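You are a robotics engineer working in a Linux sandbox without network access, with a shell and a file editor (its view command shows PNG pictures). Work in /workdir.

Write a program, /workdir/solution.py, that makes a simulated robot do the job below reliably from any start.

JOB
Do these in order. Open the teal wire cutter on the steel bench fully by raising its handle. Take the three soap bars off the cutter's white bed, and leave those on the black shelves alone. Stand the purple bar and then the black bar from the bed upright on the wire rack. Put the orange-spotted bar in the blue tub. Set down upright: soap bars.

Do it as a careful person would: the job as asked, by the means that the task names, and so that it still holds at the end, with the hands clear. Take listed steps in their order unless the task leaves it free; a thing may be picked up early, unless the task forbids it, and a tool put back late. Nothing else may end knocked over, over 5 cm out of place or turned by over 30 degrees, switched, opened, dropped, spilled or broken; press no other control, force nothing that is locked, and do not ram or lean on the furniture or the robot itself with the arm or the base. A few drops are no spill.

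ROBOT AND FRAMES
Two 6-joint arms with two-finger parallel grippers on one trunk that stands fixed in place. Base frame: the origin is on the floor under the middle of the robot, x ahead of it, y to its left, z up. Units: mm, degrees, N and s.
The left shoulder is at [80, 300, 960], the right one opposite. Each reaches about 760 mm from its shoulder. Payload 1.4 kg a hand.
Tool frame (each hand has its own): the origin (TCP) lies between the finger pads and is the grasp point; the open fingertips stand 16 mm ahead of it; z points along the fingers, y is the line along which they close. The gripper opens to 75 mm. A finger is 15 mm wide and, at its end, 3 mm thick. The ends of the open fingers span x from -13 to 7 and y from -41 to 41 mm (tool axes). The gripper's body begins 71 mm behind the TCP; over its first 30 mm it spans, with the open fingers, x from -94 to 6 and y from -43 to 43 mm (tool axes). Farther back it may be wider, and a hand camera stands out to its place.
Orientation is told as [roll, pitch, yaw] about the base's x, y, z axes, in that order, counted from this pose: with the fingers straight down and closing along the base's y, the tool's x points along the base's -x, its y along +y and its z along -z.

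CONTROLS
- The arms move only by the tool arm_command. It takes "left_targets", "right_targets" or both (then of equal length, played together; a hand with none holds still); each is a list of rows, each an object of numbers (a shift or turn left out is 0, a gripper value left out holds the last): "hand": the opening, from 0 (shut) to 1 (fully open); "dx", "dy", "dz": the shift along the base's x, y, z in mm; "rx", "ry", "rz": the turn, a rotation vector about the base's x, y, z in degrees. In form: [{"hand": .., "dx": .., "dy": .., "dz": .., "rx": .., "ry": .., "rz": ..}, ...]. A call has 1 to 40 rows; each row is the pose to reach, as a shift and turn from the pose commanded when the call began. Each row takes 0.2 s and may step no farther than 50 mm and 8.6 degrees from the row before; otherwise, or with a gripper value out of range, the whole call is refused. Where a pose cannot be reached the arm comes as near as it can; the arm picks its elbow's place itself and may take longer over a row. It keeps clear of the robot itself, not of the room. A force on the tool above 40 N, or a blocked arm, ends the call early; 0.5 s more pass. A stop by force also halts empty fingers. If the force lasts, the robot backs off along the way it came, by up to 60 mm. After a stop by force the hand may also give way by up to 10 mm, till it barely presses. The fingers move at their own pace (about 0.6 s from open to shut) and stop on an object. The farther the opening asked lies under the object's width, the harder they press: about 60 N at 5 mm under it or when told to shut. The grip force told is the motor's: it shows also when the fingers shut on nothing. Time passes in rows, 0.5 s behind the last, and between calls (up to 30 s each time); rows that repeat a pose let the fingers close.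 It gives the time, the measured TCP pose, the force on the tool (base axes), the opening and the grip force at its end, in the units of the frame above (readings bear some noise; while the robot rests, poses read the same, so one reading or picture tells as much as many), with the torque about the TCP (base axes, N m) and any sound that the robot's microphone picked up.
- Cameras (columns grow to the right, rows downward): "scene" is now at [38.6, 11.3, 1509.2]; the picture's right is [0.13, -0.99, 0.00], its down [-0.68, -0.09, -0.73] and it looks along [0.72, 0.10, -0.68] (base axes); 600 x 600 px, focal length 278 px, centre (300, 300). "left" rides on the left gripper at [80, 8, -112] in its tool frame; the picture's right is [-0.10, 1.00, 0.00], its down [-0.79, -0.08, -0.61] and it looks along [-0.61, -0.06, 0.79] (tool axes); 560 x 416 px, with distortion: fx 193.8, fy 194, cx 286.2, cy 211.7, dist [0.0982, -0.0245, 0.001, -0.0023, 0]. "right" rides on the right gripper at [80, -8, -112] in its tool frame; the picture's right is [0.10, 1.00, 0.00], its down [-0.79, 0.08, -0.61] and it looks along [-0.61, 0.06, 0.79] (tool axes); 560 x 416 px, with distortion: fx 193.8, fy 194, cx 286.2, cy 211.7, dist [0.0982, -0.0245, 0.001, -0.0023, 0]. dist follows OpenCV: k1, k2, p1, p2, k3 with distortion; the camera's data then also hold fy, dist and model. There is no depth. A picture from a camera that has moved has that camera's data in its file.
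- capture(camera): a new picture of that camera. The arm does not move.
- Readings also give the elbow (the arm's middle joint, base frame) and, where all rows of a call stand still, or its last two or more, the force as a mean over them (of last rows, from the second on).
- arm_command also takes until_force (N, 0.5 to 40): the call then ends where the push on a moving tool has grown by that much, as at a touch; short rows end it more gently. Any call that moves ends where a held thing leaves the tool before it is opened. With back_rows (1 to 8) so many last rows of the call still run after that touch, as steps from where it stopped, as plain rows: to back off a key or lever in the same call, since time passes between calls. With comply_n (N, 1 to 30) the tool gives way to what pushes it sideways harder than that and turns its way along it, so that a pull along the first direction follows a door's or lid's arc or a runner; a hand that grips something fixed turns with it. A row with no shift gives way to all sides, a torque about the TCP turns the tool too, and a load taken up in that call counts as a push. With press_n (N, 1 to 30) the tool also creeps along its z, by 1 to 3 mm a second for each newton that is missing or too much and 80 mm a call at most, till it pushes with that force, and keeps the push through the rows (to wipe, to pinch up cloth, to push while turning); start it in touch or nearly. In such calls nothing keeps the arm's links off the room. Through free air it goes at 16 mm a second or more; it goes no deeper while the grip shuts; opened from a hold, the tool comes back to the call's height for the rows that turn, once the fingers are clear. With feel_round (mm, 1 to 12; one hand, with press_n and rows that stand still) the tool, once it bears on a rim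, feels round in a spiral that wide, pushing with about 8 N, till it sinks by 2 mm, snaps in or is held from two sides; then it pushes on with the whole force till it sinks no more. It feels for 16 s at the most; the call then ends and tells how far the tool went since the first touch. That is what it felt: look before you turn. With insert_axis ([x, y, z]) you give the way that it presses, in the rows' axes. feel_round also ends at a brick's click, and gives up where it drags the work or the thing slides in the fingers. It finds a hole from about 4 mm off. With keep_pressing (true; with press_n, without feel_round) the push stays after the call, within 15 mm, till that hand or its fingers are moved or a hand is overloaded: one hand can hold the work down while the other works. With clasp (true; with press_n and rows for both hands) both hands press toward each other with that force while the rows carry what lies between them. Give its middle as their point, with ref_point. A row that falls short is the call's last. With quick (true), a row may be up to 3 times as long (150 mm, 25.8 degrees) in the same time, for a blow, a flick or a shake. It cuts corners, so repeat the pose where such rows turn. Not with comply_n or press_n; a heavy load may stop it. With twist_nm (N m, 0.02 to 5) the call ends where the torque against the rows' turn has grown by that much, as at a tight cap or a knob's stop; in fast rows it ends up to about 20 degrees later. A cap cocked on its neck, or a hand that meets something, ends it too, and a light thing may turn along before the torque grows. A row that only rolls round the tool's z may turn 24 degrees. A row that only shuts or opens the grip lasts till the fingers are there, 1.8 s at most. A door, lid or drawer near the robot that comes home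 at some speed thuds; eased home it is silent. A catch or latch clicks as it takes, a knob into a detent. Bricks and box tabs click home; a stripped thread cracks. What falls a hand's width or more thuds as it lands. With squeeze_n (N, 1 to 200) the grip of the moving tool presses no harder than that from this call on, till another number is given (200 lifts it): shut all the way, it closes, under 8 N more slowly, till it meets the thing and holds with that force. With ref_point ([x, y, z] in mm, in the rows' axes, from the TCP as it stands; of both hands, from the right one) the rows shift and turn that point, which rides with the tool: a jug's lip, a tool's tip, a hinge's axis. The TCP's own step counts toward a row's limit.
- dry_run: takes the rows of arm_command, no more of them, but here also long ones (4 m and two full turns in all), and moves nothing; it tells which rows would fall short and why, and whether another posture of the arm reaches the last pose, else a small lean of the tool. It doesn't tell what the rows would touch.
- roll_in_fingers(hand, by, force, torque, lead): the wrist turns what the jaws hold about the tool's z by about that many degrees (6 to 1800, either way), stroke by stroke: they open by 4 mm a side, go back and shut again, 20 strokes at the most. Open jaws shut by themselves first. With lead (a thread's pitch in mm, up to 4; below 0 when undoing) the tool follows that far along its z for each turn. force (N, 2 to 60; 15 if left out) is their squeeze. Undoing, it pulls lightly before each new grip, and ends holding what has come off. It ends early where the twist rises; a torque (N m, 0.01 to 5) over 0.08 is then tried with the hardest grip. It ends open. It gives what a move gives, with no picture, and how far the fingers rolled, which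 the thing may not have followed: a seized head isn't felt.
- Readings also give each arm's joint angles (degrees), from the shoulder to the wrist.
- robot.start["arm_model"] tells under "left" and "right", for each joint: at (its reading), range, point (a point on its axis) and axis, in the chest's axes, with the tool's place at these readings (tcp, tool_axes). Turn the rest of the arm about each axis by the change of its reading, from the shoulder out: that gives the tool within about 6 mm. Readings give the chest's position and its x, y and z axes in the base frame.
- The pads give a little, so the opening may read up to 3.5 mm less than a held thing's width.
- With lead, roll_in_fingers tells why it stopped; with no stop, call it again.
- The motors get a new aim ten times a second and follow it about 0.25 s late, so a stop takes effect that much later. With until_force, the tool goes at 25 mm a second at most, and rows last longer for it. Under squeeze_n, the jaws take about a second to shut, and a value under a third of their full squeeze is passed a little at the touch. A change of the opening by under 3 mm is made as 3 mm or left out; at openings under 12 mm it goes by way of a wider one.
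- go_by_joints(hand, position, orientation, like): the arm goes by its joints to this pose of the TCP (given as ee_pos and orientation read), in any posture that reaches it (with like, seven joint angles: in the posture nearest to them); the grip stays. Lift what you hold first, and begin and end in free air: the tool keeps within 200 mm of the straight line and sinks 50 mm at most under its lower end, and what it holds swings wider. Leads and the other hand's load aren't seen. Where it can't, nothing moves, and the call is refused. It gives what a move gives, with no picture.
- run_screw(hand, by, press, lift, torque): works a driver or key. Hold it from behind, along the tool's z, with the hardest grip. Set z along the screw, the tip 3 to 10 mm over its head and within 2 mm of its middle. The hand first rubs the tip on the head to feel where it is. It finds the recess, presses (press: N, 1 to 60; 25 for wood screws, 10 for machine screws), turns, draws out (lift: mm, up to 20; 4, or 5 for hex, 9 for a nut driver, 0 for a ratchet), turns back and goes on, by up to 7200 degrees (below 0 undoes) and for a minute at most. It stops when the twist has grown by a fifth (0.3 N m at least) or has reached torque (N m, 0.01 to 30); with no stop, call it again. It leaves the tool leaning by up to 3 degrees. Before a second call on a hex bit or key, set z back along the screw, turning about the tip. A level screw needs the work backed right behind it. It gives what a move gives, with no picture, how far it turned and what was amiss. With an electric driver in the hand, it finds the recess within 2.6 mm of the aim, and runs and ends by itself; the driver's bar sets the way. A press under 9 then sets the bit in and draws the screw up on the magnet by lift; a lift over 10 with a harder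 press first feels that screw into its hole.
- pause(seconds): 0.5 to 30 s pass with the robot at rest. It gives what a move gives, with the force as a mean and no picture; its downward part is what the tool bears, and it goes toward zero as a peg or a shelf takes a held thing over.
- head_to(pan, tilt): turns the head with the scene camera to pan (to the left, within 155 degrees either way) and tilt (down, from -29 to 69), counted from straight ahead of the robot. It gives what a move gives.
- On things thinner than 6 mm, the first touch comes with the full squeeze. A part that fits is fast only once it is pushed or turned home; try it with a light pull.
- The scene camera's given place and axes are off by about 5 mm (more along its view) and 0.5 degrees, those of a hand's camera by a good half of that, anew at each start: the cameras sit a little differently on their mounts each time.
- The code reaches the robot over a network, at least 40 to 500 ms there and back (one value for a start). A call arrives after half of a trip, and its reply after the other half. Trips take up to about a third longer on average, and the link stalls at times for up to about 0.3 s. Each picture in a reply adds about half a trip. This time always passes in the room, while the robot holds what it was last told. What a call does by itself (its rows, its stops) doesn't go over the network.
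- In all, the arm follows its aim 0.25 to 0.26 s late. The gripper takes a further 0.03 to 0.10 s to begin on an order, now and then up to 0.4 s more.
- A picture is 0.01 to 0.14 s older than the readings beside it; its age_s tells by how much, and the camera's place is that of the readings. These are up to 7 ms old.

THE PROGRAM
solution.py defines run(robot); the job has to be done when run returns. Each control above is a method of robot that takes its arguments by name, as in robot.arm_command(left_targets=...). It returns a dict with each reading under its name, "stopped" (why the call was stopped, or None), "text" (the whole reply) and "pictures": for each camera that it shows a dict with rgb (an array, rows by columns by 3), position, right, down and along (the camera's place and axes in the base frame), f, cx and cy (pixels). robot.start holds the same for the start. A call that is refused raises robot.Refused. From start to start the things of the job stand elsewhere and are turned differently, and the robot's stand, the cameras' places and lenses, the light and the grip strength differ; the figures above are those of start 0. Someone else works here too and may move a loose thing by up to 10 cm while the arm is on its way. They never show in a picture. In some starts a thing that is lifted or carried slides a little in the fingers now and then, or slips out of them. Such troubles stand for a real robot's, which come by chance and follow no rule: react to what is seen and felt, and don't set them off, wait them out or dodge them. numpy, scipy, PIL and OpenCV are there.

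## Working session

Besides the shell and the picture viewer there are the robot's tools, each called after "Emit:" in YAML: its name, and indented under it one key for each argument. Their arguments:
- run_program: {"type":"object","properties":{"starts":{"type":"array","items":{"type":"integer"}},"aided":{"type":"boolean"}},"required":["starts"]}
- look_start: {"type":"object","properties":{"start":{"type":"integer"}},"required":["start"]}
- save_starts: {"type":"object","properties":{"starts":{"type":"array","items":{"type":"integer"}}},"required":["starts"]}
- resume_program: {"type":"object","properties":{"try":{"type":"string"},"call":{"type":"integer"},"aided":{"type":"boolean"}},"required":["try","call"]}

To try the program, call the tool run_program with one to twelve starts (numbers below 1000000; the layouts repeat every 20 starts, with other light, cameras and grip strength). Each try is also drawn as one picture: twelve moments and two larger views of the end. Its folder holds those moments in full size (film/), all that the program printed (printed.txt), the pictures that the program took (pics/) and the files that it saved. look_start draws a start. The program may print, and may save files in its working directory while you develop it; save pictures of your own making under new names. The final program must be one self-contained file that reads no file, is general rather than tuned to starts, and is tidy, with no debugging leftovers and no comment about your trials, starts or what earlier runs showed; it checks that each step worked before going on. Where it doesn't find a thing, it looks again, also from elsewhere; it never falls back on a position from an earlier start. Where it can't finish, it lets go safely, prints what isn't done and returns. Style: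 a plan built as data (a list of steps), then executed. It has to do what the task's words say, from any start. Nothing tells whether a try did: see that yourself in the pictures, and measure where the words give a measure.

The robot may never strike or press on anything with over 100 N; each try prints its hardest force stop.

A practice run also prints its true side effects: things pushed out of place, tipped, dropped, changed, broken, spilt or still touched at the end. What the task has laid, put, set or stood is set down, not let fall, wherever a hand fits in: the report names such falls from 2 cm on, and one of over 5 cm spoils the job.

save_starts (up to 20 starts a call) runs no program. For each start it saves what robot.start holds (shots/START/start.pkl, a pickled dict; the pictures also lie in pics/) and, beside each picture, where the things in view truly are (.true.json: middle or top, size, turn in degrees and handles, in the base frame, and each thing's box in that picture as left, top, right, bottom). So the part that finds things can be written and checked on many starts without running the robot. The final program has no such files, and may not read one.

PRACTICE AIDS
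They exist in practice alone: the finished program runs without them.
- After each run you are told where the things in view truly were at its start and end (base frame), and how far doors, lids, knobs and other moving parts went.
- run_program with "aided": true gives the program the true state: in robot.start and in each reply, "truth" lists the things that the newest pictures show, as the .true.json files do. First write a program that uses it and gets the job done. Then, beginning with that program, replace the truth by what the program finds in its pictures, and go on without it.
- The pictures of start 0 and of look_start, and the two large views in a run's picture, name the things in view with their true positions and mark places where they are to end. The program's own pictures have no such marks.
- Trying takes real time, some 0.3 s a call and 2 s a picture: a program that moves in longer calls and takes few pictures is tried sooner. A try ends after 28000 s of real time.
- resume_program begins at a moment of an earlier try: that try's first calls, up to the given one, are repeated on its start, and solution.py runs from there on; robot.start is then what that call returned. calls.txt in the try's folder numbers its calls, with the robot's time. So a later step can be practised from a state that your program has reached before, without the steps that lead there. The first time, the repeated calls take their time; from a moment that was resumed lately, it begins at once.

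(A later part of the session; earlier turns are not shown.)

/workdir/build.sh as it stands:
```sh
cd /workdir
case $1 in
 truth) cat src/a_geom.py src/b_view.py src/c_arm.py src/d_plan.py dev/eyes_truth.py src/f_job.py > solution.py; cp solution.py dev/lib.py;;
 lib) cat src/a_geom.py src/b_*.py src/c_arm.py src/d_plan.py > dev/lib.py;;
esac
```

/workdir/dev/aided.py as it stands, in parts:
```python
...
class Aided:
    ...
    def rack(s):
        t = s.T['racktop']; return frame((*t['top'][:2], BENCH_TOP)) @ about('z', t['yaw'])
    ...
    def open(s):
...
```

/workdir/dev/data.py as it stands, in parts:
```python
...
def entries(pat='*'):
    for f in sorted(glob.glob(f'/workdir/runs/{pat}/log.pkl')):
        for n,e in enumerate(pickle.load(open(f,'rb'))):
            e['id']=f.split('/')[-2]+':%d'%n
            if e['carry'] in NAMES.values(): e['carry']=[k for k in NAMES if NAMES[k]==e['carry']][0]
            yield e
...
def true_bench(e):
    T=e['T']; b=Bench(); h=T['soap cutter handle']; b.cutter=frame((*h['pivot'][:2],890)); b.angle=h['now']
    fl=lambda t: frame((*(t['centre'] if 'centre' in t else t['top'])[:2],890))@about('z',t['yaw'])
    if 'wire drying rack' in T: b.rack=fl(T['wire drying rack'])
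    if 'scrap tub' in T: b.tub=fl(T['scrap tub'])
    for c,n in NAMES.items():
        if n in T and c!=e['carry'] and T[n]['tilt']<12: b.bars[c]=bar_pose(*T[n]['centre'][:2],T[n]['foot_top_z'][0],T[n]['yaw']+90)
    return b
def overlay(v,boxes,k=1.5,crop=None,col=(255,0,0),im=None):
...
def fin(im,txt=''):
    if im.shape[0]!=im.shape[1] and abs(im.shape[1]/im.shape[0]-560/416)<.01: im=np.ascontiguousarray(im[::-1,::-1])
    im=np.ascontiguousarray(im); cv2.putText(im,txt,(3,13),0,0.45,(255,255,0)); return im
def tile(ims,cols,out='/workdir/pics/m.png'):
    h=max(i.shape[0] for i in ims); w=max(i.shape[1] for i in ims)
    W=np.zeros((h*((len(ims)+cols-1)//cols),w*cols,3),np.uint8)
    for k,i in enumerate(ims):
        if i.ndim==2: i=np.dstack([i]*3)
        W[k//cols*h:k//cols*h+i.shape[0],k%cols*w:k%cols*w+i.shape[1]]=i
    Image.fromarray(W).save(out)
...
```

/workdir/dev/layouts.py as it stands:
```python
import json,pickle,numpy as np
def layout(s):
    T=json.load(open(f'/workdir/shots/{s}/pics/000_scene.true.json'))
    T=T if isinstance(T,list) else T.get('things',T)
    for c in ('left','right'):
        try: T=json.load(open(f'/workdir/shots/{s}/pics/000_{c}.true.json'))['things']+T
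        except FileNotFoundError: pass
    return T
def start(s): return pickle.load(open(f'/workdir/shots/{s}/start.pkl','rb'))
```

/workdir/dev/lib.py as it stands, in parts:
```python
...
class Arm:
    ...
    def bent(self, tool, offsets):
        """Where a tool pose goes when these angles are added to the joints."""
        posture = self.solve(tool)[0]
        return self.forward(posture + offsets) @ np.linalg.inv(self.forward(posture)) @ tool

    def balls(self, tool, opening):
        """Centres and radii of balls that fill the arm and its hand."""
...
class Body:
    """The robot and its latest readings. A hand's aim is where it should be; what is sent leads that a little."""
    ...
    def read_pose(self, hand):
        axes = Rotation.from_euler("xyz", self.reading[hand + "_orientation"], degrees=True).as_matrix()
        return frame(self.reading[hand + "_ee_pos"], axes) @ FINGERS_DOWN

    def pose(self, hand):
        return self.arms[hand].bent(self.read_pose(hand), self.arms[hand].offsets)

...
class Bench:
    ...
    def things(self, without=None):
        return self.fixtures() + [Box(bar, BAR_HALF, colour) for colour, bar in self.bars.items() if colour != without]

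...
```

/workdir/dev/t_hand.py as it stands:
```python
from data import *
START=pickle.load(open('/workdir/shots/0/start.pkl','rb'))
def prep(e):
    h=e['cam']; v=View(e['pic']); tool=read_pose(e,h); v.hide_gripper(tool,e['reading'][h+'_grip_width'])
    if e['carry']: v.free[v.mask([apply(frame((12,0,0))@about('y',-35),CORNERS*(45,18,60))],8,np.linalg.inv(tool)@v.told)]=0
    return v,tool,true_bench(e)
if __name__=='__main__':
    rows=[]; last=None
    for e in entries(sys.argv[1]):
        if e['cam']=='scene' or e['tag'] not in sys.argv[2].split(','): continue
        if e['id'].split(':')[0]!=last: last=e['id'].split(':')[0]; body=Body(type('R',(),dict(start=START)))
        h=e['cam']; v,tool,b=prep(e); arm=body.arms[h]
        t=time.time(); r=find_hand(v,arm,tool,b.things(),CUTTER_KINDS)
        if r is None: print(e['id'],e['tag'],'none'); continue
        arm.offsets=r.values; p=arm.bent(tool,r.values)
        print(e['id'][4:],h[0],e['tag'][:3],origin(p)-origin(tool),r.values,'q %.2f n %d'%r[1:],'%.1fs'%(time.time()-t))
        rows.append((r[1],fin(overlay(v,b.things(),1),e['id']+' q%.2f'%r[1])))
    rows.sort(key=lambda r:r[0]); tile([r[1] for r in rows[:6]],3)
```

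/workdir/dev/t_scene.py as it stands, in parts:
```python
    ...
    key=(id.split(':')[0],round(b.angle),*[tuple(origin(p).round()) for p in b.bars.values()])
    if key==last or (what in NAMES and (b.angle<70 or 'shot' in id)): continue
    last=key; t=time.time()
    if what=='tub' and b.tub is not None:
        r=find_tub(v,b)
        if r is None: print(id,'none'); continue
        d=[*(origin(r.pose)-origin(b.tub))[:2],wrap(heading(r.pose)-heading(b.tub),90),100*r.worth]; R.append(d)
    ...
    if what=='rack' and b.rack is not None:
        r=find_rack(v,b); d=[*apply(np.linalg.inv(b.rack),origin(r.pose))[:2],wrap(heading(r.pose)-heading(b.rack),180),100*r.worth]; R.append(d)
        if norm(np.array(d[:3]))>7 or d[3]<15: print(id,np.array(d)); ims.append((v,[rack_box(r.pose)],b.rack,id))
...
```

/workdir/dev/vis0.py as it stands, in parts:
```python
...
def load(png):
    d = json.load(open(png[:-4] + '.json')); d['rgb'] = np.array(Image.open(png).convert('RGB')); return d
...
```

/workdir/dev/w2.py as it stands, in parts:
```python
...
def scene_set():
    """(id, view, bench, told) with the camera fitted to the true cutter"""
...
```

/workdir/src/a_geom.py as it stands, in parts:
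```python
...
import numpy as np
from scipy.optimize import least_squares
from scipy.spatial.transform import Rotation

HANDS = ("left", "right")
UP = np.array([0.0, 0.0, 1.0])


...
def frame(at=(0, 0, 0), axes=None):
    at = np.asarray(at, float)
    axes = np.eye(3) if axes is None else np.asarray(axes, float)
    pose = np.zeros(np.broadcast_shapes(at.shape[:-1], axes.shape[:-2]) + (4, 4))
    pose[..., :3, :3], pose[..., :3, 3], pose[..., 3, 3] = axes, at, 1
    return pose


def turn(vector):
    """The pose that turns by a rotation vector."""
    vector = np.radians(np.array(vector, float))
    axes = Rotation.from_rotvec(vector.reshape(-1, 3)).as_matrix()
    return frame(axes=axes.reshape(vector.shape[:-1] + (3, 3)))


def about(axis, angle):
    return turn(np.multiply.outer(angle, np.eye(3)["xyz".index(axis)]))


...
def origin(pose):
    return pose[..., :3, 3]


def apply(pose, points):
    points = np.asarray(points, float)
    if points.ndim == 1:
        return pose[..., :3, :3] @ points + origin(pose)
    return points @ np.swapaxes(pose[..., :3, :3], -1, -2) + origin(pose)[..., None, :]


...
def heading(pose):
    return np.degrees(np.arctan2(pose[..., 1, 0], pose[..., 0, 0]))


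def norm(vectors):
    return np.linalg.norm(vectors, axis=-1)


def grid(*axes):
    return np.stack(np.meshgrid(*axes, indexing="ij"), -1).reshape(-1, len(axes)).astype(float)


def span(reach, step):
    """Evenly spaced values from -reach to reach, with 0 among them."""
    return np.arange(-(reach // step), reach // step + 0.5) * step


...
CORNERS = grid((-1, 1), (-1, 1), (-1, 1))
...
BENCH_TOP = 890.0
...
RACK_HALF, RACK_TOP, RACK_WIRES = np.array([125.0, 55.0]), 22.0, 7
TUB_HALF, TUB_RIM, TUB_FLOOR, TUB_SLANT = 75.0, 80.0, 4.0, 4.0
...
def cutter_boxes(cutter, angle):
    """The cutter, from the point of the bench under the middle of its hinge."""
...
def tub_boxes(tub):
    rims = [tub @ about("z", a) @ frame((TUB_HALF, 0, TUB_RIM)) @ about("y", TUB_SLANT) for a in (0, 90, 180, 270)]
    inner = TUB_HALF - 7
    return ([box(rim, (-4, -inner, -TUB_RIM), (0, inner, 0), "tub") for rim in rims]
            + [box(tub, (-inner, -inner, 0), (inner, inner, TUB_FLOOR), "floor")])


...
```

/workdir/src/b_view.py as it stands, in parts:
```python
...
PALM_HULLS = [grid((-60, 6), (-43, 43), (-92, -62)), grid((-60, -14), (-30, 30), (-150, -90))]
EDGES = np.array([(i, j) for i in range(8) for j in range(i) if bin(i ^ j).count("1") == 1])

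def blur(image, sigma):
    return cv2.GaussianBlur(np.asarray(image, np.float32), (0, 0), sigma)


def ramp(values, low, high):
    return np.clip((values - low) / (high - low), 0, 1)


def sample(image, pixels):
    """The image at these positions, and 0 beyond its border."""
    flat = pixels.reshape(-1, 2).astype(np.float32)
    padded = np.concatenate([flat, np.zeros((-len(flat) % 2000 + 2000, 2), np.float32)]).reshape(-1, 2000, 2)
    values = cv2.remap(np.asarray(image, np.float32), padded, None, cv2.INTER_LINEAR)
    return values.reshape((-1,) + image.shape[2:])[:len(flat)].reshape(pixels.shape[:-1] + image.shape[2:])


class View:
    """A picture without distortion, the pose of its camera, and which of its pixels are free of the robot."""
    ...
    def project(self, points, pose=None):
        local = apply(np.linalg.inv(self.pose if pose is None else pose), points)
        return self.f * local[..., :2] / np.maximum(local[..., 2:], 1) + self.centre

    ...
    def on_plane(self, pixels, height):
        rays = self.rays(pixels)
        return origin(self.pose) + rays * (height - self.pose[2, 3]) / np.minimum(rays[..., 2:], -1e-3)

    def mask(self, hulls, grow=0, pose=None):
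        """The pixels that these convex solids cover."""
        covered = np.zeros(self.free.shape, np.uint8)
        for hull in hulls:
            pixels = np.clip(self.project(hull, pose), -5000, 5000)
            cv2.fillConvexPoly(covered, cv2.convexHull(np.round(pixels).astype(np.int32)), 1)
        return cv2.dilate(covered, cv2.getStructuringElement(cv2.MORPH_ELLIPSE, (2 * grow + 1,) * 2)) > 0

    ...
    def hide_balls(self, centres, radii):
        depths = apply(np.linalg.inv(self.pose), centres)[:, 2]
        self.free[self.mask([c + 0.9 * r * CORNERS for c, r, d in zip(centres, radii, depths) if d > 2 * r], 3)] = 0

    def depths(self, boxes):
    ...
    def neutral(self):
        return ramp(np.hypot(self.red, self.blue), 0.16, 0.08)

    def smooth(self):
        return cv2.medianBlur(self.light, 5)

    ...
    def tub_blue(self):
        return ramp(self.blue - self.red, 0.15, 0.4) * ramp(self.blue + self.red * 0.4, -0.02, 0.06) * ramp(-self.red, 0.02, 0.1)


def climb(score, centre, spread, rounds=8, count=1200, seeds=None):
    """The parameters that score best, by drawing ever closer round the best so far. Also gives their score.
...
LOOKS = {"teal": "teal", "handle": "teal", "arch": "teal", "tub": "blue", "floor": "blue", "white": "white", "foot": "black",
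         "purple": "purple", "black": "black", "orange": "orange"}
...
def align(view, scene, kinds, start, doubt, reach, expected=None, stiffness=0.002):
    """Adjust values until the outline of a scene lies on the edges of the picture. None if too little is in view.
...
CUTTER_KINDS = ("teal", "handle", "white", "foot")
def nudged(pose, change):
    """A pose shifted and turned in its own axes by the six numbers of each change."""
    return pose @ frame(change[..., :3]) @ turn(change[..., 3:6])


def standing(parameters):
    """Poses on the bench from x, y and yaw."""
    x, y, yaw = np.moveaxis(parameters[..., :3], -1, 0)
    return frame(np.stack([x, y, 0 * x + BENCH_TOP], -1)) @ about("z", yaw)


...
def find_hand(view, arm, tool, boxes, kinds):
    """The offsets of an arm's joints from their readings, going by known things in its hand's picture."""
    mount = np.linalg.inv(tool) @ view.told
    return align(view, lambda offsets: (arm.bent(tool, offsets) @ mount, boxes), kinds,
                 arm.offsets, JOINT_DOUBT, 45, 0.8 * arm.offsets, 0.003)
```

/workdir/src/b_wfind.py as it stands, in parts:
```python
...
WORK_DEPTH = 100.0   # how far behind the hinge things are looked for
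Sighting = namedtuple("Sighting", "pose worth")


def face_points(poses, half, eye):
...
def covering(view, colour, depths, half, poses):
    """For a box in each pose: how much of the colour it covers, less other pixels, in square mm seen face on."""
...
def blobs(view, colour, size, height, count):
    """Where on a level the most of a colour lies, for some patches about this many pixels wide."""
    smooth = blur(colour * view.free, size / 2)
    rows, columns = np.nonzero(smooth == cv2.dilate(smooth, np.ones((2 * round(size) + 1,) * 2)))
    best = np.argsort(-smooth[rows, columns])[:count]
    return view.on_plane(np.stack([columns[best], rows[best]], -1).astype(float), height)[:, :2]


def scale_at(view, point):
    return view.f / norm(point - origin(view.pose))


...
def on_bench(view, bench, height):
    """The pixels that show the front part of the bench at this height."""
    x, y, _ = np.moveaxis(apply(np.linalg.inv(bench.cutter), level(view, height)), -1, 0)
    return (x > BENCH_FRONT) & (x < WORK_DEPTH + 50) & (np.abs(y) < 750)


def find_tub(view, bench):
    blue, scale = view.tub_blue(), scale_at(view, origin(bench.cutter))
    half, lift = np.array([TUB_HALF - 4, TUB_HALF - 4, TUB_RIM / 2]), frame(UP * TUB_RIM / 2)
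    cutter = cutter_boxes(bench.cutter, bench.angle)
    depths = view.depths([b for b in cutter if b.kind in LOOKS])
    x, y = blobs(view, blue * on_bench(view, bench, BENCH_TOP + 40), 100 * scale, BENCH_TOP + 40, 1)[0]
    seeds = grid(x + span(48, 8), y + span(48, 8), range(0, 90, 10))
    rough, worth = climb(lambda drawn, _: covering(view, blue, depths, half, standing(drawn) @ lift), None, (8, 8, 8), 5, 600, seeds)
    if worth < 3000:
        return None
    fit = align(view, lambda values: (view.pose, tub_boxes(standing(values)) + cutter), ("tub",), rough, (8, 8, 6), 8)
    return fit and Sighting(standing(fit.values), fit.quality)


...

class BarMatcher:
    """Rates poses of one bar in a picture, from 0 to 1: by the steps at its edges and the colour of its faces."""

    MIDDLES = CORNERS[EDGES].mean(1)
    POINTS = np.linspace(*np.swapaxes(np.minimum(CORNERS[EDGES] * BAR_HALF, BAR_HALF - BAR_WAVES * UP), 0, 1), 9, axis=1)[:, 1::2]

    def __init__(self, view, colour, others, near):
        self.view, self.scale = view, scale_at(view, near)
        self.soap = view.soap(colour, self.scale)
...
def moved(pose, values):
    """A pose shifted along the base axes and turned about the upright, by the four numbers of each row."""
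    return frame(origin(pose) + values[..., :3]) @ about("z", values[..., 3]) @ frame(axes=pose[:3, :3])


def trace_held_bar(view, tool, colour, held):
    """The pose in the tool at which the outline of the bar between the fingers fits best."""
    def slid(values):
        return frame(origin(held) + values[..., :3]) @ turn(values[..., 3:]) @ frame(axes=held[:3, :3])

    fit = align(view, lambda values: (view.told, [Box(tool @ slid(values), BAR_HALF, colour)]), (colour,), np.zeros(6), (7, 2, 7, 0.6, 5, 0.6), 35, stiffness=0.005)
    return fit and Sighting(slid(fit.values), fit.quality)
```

View /workdir/pics/m.png

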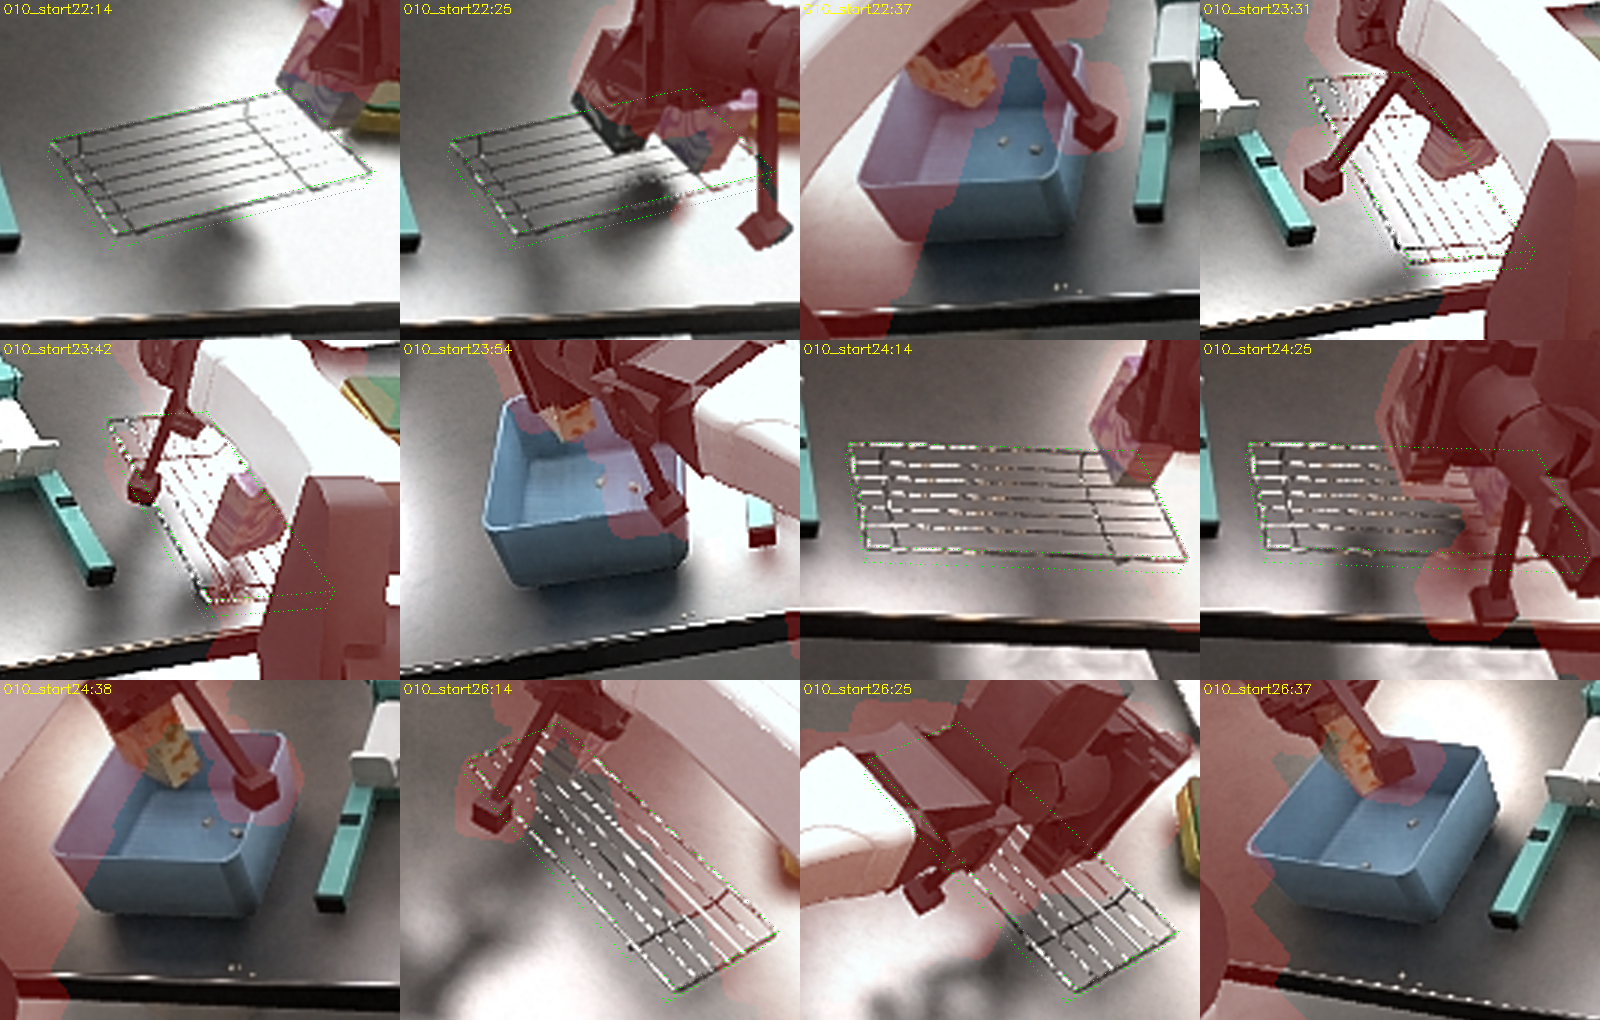

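```bash
cd /workdir; cp -r src dev/src_v1; python3 - <<'E'
import re
def sub(path, old, new):
    s=open(path).read(); assert s.count(old)==1,(path,old[:50],s.count(old)); open(path,'w').write(s.replace(old,new))

sub('src/a_geom.py','from scipy.optimize import least_squares\n','')
sub('src/a_geom.py','HANDS = ("left", "right")\n','HANDS = ("left", "right")\nCOLOURS = ("purple", "black", "orange")\n')
sub('src/a_geom.py','''def grid(*axes):''','''def distance(a, b):
    return norm(origin(a) - origin(b))


def grid(*axes):''')

sub('src/b_view.py','''        depths = apply(np.linalg.inv(self.pose), centres)[:, 2]
        self.free[self.mask([c + 0.9 * r * CORNERS for c, r, d in zip(centres, radii, depths) if d > 2 * r], 3)] = 0
''','''        depths = apply(np.linalg.inv(self.pose), centres)[:, 2]
        self.free[self.mask([c + r * BALL for c, r, d in zip(centres, radii, depths) if d > 2 * r], 3)] = 0
''')
sub('src/b_view.py','''EDGES = np.array(''','''BALL = apply(turn(grid((0, 60, 120), (0,), (0,))), about("z", np.arange(0, 360, 30))[:, :3, 0]).reshape(-1, 3)
EDGES = np.array(''')

s=open('src/b_wfind.py').read()
a=s.index('def find_tub'); b=s.index('class BarMatcher')
s=s[:a]+'''def find_tub(view, bench, scale):
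    blue, height = view.tub_blue(), BENCH_TOP + TUB_RIM / 2
    half, lift = np.array([TUB_HALF - 4, TUB_HALF - 4, TUB_RIM / 2]), frame(UP * TUB_RIM / 2)
    depths = view.depths([b for b in cutter_boxes(bench.cutter, bench.angle) if b.kind in LOOKS])
    x, y = blobs(view, blue * on_bench(view, bench, height), 100 * scale, height, 1)[0]
    seeds = grid(x + span(64, 8), y + span(64, 8), range(0, 90, 10))
    rough, area = climb(lambda drawn, _: covering(view, blue, depths, half, standing(drawn) @ lift), None, (8, 8, 8), 5, 600, seeds)
    return trace_tub(view, bench, standing(rough), scale) if area > 2000 else UNSEEN


def trace_tub(view, bench, tub, scale):
    """The sighting of the tub whose outline fits best, close to a pose."""
    others = [b for b in bench.things() if b.kind not in ("tub", "floor")]
    fit = align(view, lambda values: (view.pose, tub_boxes(standing(values)) + others), ("tub",),
                (*tub[:2, 3], heading(tub)), (8, 8, 6), 24 * scale)
    return Sighting(standing(fit.values), fit.quality) if fit and fit.length > 300 * scale else UNSEEN


def find_crumbs(view, tub):
    """The points of the tub, in its own frame, at which something lies on its floor."""
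    boxes = tub_boxes(tub)
    floor = (view.depths(boxes[-1:]) < view.depths(boxes[:-1])) & (view.free > 0)
    floor = cv2.erode(floor.astype(np.uint8), np.ones((3, 3))) > 0
    warmth = view.red - view.blue
    marks = floor & (warmth > np.median(warmth[floor]) + 0.14)
    _, _, sizes, middles = cv2.connectedComponentsWithStats(marks.astype(np.uint8))
    return apply(np.linalg.inv(tub), view.on_plane(middles[1:][sizes[1:, cv2.CC_STAT_AREA] > 3], BENCH_TOP + TUB_FLOOR + 2))


def find_rack(view, bench, scale):
    """The rack, by its pattern of thin lines. Where it was seen before wins over a place that is hardly better."""
    height = BENCH_TOP + RACK_TOP
    others = [apply(b.pose, CORNERS * b.half) for b in bench.things() if b.kind != "rack"]
    clear = on_bench(view, bench, height) & ~view.mask(others, 2) & (view.free > 0)
    ridges = ramp(np.abs(view.light - view.smooth()), 0.015, 0.08) * cv2.erode(view.neutral(), np.ones((3, 3))) * clear
    lengthwise, across = np.linspace(-1, 1, 25), np.linspace(-1, 1, 13)
    wires = np.linspace(-1, 1, RACK_WIRES)
    between = np.linspace(-1, 1, RACK_WIRES + 1) * RACK_WIRES / (RACK_WIRES - 1)
    patterns = [np.insert(np.vstack([grid(lengthwise, lines), grid((-end, end), across)]) * RACK_HALF, 2, RACK_TOP - 1.5, axis=1)
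                for lines, end in ((wires, 1), (between, 1.08), ((-1.3, 1.3), 1.14))]

    def score(drawn, fineness):
        marks = blur(np.dstack([ridges, clear]), 8 * scale * (1 - fineness) + 0.3)
        on, off, outside = (sample(marks, view.project(apply(standing(drawn), p))).mean(1) for p in patterns)
        return on[:, 0] + 0.1 * (1 - on[:, 1]) - 0.5 * fineness * off[:, 0] - 0.7 * outside[:, 0]

    seeds = np.vstack([grid(x + span(90, 15), y + span(90, 15), range(0, 180, 12))
                       for x, y in blobs(view, ridges, 70 * scale, height, 4)])
    values, worth = climb(score, None, (15, 15, 8), 9, 1200, seeds)
    if bench.rack is not None:
        kept = climb(lambda drawn, _: score(drawn, 1), np.r_[bench.rack[:2, 3], heading(bench.rack)], (3, 3, 1), 4, 300)
        values, worth = kept if kept[1] > 0.8 * worth else (values, worth)
    return Sighting(standing(values), worth)


'''+s[b:]
s=s.replace('''Sighting = namedtuple("Sighting", "pose worth")
''','''Sighting = namedtuple("Sighting", "pose worth")
UNSEEN = Sighting(None, 0.0)
''').replace('''    return fit and Sighting(slid(fit.values), fit.quality)''','''    return Sighting(slid(fit.values), fit.quality) if fit else UNSEEN''')
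open('src/b_wfind.py','w').write(s)
E
sh build.sh lib
cat > dev/t_pre.py <<'E'
from t_hand import *
S=pickle.load(open('/workdir/dev/scenes.pkl','rb'))
body=Body(type('R',(),dict(start=START))); rng=np.random.default_rng(0)
wrap=lambda a,p:(a+p/2)%p-p/2
for e in entries('0*'):
    if e['cam']!='scene' or e['tag']!='preplace': continue
    v=View(e['pic']); v.pose=nudged(v.told,S[e['id'].split(':')[0]]); b=true_bench(e)
    for h,arm in body.arms.items():
        tool=arm.bent(read_pose(e,h),e['offsets'][h] if 'offsets' in e else np.zeros(6)); v.hide_balls(*arm.balls(tool,e['reading'][h+'_grip_width']))
        if e['reading'][h+'_grip_width']<70: v.hide_balls(apply(tool,[(12,0,8)]),[52])
    sc=scale_at(v,origin(b.cutter)); out=e['id'].ljust(16)
    if e['carry']=='orange':
        T=b.tub; r=find_tub(v,b,sc); out+=' tub '+(str(np.array([*(origin(r.pose)-origin(T))[:2],wrap(heading(r.pose)-heading(T),90),100*r.worth])) if r.worth else 'none')
    else:
        T=b.rack
        for k in range(3):
            a=rng.uniform(0,6.3); b.rack=moved(T,np.array([np.cos(a),np.sin(a),0,0])*(0,40,80)[k]); r=find_rack(v,b,sc)
            out+=' '+str(np.array([*apply(np.linalg.inv(T),origin(r.pose))[:2],wrap(heading(r.pose)-heading(T),180),100*r.worth]).round().astype(int))
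    print(out)
for e in entries('0*'):
    if e['tag']!='tub': continue
    v,tool,b=prep(e); arm=Body(type('R',(),dict(start=START))).arms[e['cam']]
    r=find_hand(v,arm,tool,b.things(),CUTTER_KINDS+('tub',)); t=trace_tub(v,b,b.tub,scale_at(v,origin(b.tub)))
    print(e['id'],'%.2f %d'%r[1:],'%.2f'%t.worth,origin(t.pose)-origin(b.tub),find_crumbs(v,t.pose)[:,:2].round().astype(int).tolist())
E
cd dev; OMP_NUM_THREADS=1 python3 t_pre.py
```

```text
005_start0:15    [ 3  0  0 48] [ 3  0  0 48] [ 3  0  0 48]
005_start0:29    [ 3 -1  0 37] [ 3 -2  0 37] [ 3 -2  0 37]
005_start0:43    [ 3 -1  0 35] [ 3 -1  0 35] [ 3 -1  0 35]
006_start1:10    [ 2  1 -2 22] [-7  2 -3 22] [-7  2 -3 22]
006_start1:19    [-1  0 -1 27] [-1  0  0 27] [-1  0  0 27]
006_start7:10    [ 3  2  0 46] [ 2  2 -1 46] [ 2  2 -1 46]
006_start7:19    [ 1  1 -1 39] [ 1  1 -1 39] [ 1  1 -1 39]
006_start7:28    [ 2  1  0 32] [ 1  1  0 32] [ 1  1  0 32]
006_start7:37    [ 1  1  0 37] [ 1  1  0 38] [ 1  1  0 38]
007_start20:10   [ 2 -1  0 24] [ 2 -1  0 24] [ 2 -1  0 24]
007_start20:20   [ 4 -1  0 32] [ 4 -1  0 32] [ 4 -1  0 32]
007_start20:31   tub [ 4.6 -1.1  0.9 43.1]
007_start27:22   [ 2  1  0 38] [ 2  0  0 38] [ 2  0  0 38]
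007_start27:41   [ 1  1 -1 27] [ 1  1 -1 27] [ 1  1 -1 27]
007_start27:52   tub [-3.3 -0.7  0.3 45.6]
010_start22:14   [-3 -1  1 42] [-3 -1  1 42] [-3 -1  1 42]
010_start22:25   [-3  0  2 30] [-37  -2   0  25] [-1 -1  1 29]
010_start22:37   tub [24.9 39.2 30.6 19.3]
010_start23:31   [-3 -1  0 32] [-3 36 -1 29] [-3 -2 -1 31]
010_start23:42   [-4  0 -1 22] [-4 18 -1 24] [-4 18 -1 24]
010_start23:54   tub [ 1.7 -2.1  0.4 36.7]
010_start24:14   [-2 -1  0 48] [-2 -1  0 48] [-2 -1  0 48]
010_start24:25   [ 0 -1  0 34] [ 0 -1  0 34] [ 0 -1  0 34]
010_start24:38   tub [57.  41.5  0.6 38.7]
010_start26:14   [-3 -1  0 44] [-3 -1  0 44] [-3 -1  0 44]
010_start26:25   [ 1  1  0 28] [ 1  1  0 28] [ 1  1  0 28]
010_start26:37   tub [ 0.8  1.3 -1.3 55.3]
007_start20:24 0.58 1163 0.59 [0. 0. 0.] [[-28, 28], [-25, -20], [4, -31], [22, 23]]
007_start27:45 0.52 1755 0.56 [-0.1  0.   0. ] [[21, 21], [3, -32], [-26, -21], [-27, 27]]
010_start22:30 0.52 1771 0.67 [-0.3  1.5  0. ] [[1, -30], [19, 24], [-29, -19], [-32, 29]]
010_start23:47 0.66 758 0.71 [0. 0. 0.] [[-26, -20], [-28, 28], [4, -32], [22, 22]]
010_start24:31 0.49 1594 0.54 [ 0.1 -2.5  0. ] [[4, -29], [22, 25], [-26, -17], [-28, 31]]
010_start26:30 0.59 1091 0.62 [ 0. -0.  0.] [[-27, 28], [-25, -20], [5, -32], [22, 22]]
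```

```bash
cd /workdir; python3 - <<'E'
def sub(path, old, new):
    s=open(path).read(); assert s.count(old)==1,(path,old[:50],s.count(old)); open(path,'w').write(s.replace(old,new))
sub('src/b_wfind.py','''def find_tub(view, bench, scale):
''','''def find_tub(view, bench, scale):
    """The tub, by its colour and then its outline. Where it was seen before wins over a place that is hardly better."""
''')
sub('src/b_wfind.py','''    return trace_tub(view, bench, standing(rough), scale) if area > 2000 else UNSEEN
''','''    best = trace_tub(view, bench, standing(rough), scale) if area > 2000 else UNSEEN
    kept = UNSEEN if bench.tub is None else trace_tub(view, bench, bench.tub, scale)
    return kept if kept.worth > 0.85 * best.worth else best
''')
E
sh build.sh lib
cat > dev/t_pre2.py <<'E'
from t_hand import *
S=pickle.load(open('/workdir/dev/scenes.pkl','rb'))
body=Body(type('R',(),dict(start=START))); rng=np.random.default_rng(0)
wrap=lambda a,p:(a+p/2)%p-p/2; ims=[]
for e in entries(sys.argv[1]):
    if e['cam']!='scene' or e['tag']!='preplace' or e['carry']!='orange': continue
    v=View(e['pic']); v.pose=nudged(v.told,S[e['id'].split(':')[0]]); b=true_bench(e)
    for h,arm in body.arms.items():
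        tool=arm.bent(read_pose(e,h),e['offsets'][h] if 'offsets' in e else np.zeros(6)); v.hide_balls(*arm.balls(tool,e['reading'][h+'_grip_width']))
        if e['reading'][h+'_grip_width']<70: v.hide_balls(apply(tool,[(12,0,8)]),[52])
    sc=scale_at(v,origin(b.cutter)); out=e['id'].ljust(16); T=b.tub
    for k in range(4):
        a=rng.uniform(0,6.3); b.tub=moved(T,np.array([np.cos(a),np.sin(a),0,0])*(0,30,60,90)[k])
        r=find_tub(v,b,sc); out+=' '+(str(np.array([*(origin(r.pose)-origin(T))[:2],wrap(heading(r.pose)-heading(T),90),100*r.worth]).round().astype(int)) if r.worth else 'none')
    print(out)
    v.rgb[...,0]=np.where(v.free>0,v.rgb[...,0],v.rgb[...,0]*.7+70)
    im=overlay(v,tub_boxes(r.pose),2,col=(0,255,0)); c=(v.project(origin(T)[None])[0]*2).astype(int); im=cv2.copyMakeBorder(im,300,300,300,300,0)[c[1]+100:c[1]+450,c[0]+100:c[0]+500]
    ims.append(fin(im,e['id']))
tile(ims[:12],3)
E
cd dev; OMP_NUM_THREADS=1 python3 t_pre2.py '0*'
```

```text
007_start20:31   [ 4 -1  1 44] [ 4 -1  0 41] [ 5 -1  1 43] [ 5 -1  1 43]
007_start27:52   [-3 -1  1 46] [-2 -1  1 42] [-3 -1  0 46] [-3 -1  0 46]
010_start22:37   [14 -1  0 27] [15 -1 -1 27] [25 39 31 19] [25 39 31 19]
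010_start23:54   [ 2 -2  0 39] [15 -2  0 33] [ 2 -2  0 37] [ 2 -2  0 37]
010_start24:38   [ 2  0 -1 41] [57 41  1 39] [57 41  1 39] [57 41  1 39]
010_start26:37   [ 0  1 -1 57] [ 0  1  0 54] [ 1  1 -1 55] [ 1  1 -1 55]
```

View /workdir/pics/m.png

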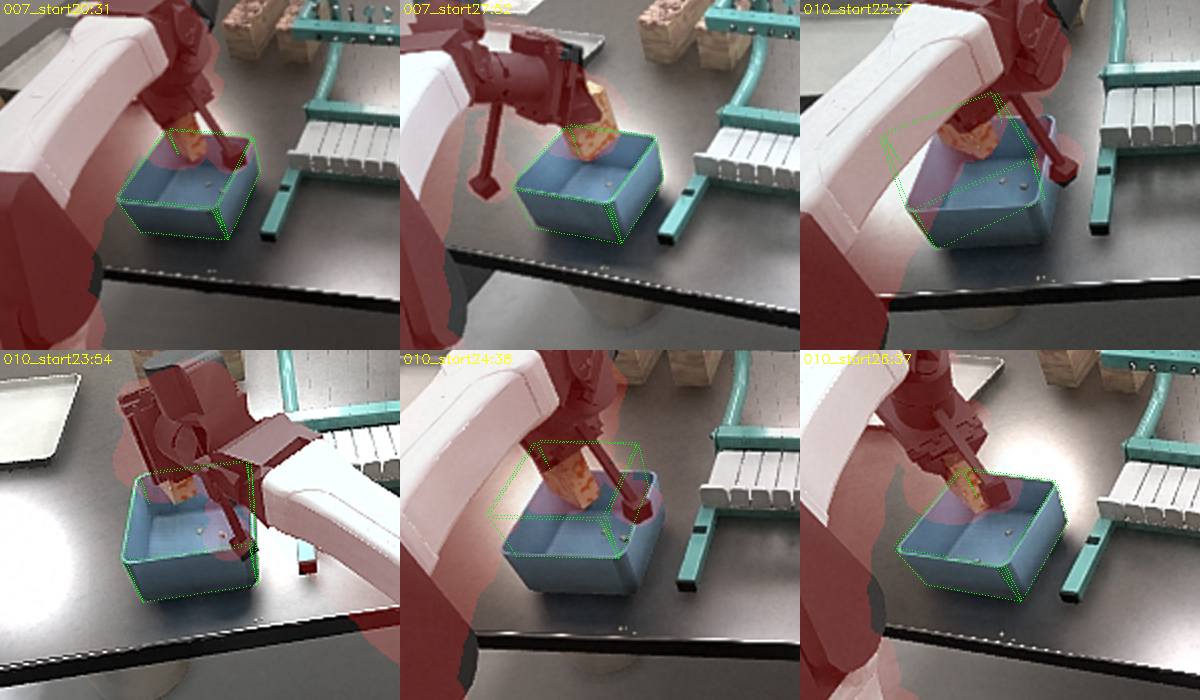

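```bash
cd /workdir/dev; cat > w7.py <<'E'
from w2 import *
S=scene_set(); last=None
for id,v,b in S:
    if id.split(':')[0]==last or b.tub is None or 'shot' in id: continue
    last=id.split(':')[0]
    F=np.dstack([v.red,v.blue,v.tub_blue()]); out=id.ljust(15)
    for nm,P in (('front',grid((-73,),np.linspace(-50,50,9),np.linspace(10,65,7))),('floor',grid((30,50),np.linspace(-30,30,9),(4,))),('back',grid((68,),np.linspace(-50,50,9),np.linspace(20,65,7))),('bench',grid((-100,-110),np.linspace(-50,50,9),(0,)))):
        out+=' '+nm+str((np.median(sample(F,v.project(origin(b.tub)+P)),0)*100).round().astype(int))
    print(out)
E
OMP_NUM_THREADS=1 python3 w7.py
```

```text
005_start0:0    front[-17  11  42] floor[-22  16  94] back[-26  20 100] bench[-7  7  0]
006_start1:0    front[-15  11  39] floor[-24  16  95] back[-26  20 100] bench[0 2 0]
006_start6:0    front[-16  11  40] floor[-23  17 100] back[-26  20 100] bench[-3  4  0]
006_start7:0    front[-17  12  49] floor[-23  17  99] back[-28  22 100] bench[-6  8  2]
007_start20:0   front[-16  11  42] floor[-23  18 100] back[-26  20 100] bench[-4  5  0]
007_start23:0   front[-16  10  30] floor[-22  15  85] back[-25  18 100] bench[-6  7  0]
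007_start27:0   front[-17  11  41] floor[-23  16  92] back[-26  20 100] bench[-8  8  7]
009_start22:0   front[-16  11  37] floor[-23  18 100] back[-27  20 100] bench[-8  8  1]
009_start23:0   front[-16  10  29] floor[-21  15  85] back[-25  18 100] bench[-6  7  0]
009_start26:0   front[-16  11  41] floor[-23  17 100] back[-27  21 100] bench[-4  6  0]
010_start22:0   front[-16  11  38] floor[-23  18 100] back[-27  20 100] bench[-7  8  1]
010_start23:0   front[-16  10  29] floor[-22  15  85] back[-25  18 100] bench[-6  7  0]
010_start24:0   front[-16  11  38] floor[-24  18 100] back[-27  21 100] bench[-6  7  0]
010_start26:0   front[-16  11  41] floor[-23  17 100] back[-27  21 100] bench[-4  6  0]
```

```bash
cd /workdir; python3 - <<'E'
def sub(path, old, new):
    s=open(path).read(); assert s.count(old)==1,(path,old[:50],s.count(old)); open(path,'w').write(s.replace(old,new))
sub('src/b_view.py','ramp(self.blue - self.red, 0.15, 0.4) * ramp(self.blue + self.red * 0.4, -0.02, 0.06)','ramp(self.blue - self.red, 0.16, 0.28) * ramp(self.blue + self.red * 0.4, -0.02, 0.04)')
sub('dev/t_scene.py','r=find_tub(v,b)\n        if r is None:','T=b.tub; b.tub=None; r=find_tub(v,b,scale_at(v,origin(b.cutter))); b.tub=T\n        if not r.worth:')
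sub('dev/t_scene.py','r=find_rack(v,b);','T=b.rack; b.rack=None; r=find_rack(v,b,scale_at(v,origin(b.cutter))); b.rack=T;')
sub('dev/t_scene.py',"if key==last or (what","if key==last or 'shot' in id or (what")
E
sh build.sh lib; cd dev; export OMP_NUM_THREADS=1; (python3 t_pre2.py '0*' ; python3 t_scene.py rack) & python3 t_scene.py tub > /tmp/o1; wait; cat /tmp/o1
```

```text
007_start20:31   [ 3 -2  0 51] [ 4 -1  0 49] [ 3 -1  0 51] [ 3 -1  0 51]
007_start27:52   [ 0  0  0 48] [ 0 -1 -1 44] [ 0 -1 -1 47] [ 0 -1 -1 47]
010_start22:37   [14 -1 -2 36] [14 -1 -1 37] [13  5  9 32] [13  5  9 32]
010_start23:54   [ 2 -2  0 44] [14 -2  0 39] [ 2 -2  1 42] [ 2 -2  1 42]
010_start24:38   [ 2  0 -1 44] [ 2  0 -1 44] [ 2  0 -1 44] [ 2  0 -1 44]
010_start26:37   [ 1  1 -1 61] [ 0  1  0 58] [ 1  1 -1 60] [ 1  1 -1 60]
68 median [-0.7 -0.3 -0.2 41.3] mad [2.7 1.  0.5 5.5] min [-3.4 -2.9 -2.3 26.2] 0.5s
70 median [-1.6 -2.   0.2 62.6] mad [1.5 0.6 1.8 1.8] min [-2.9 -2.7 -1.8 47.3] 0.3s
```

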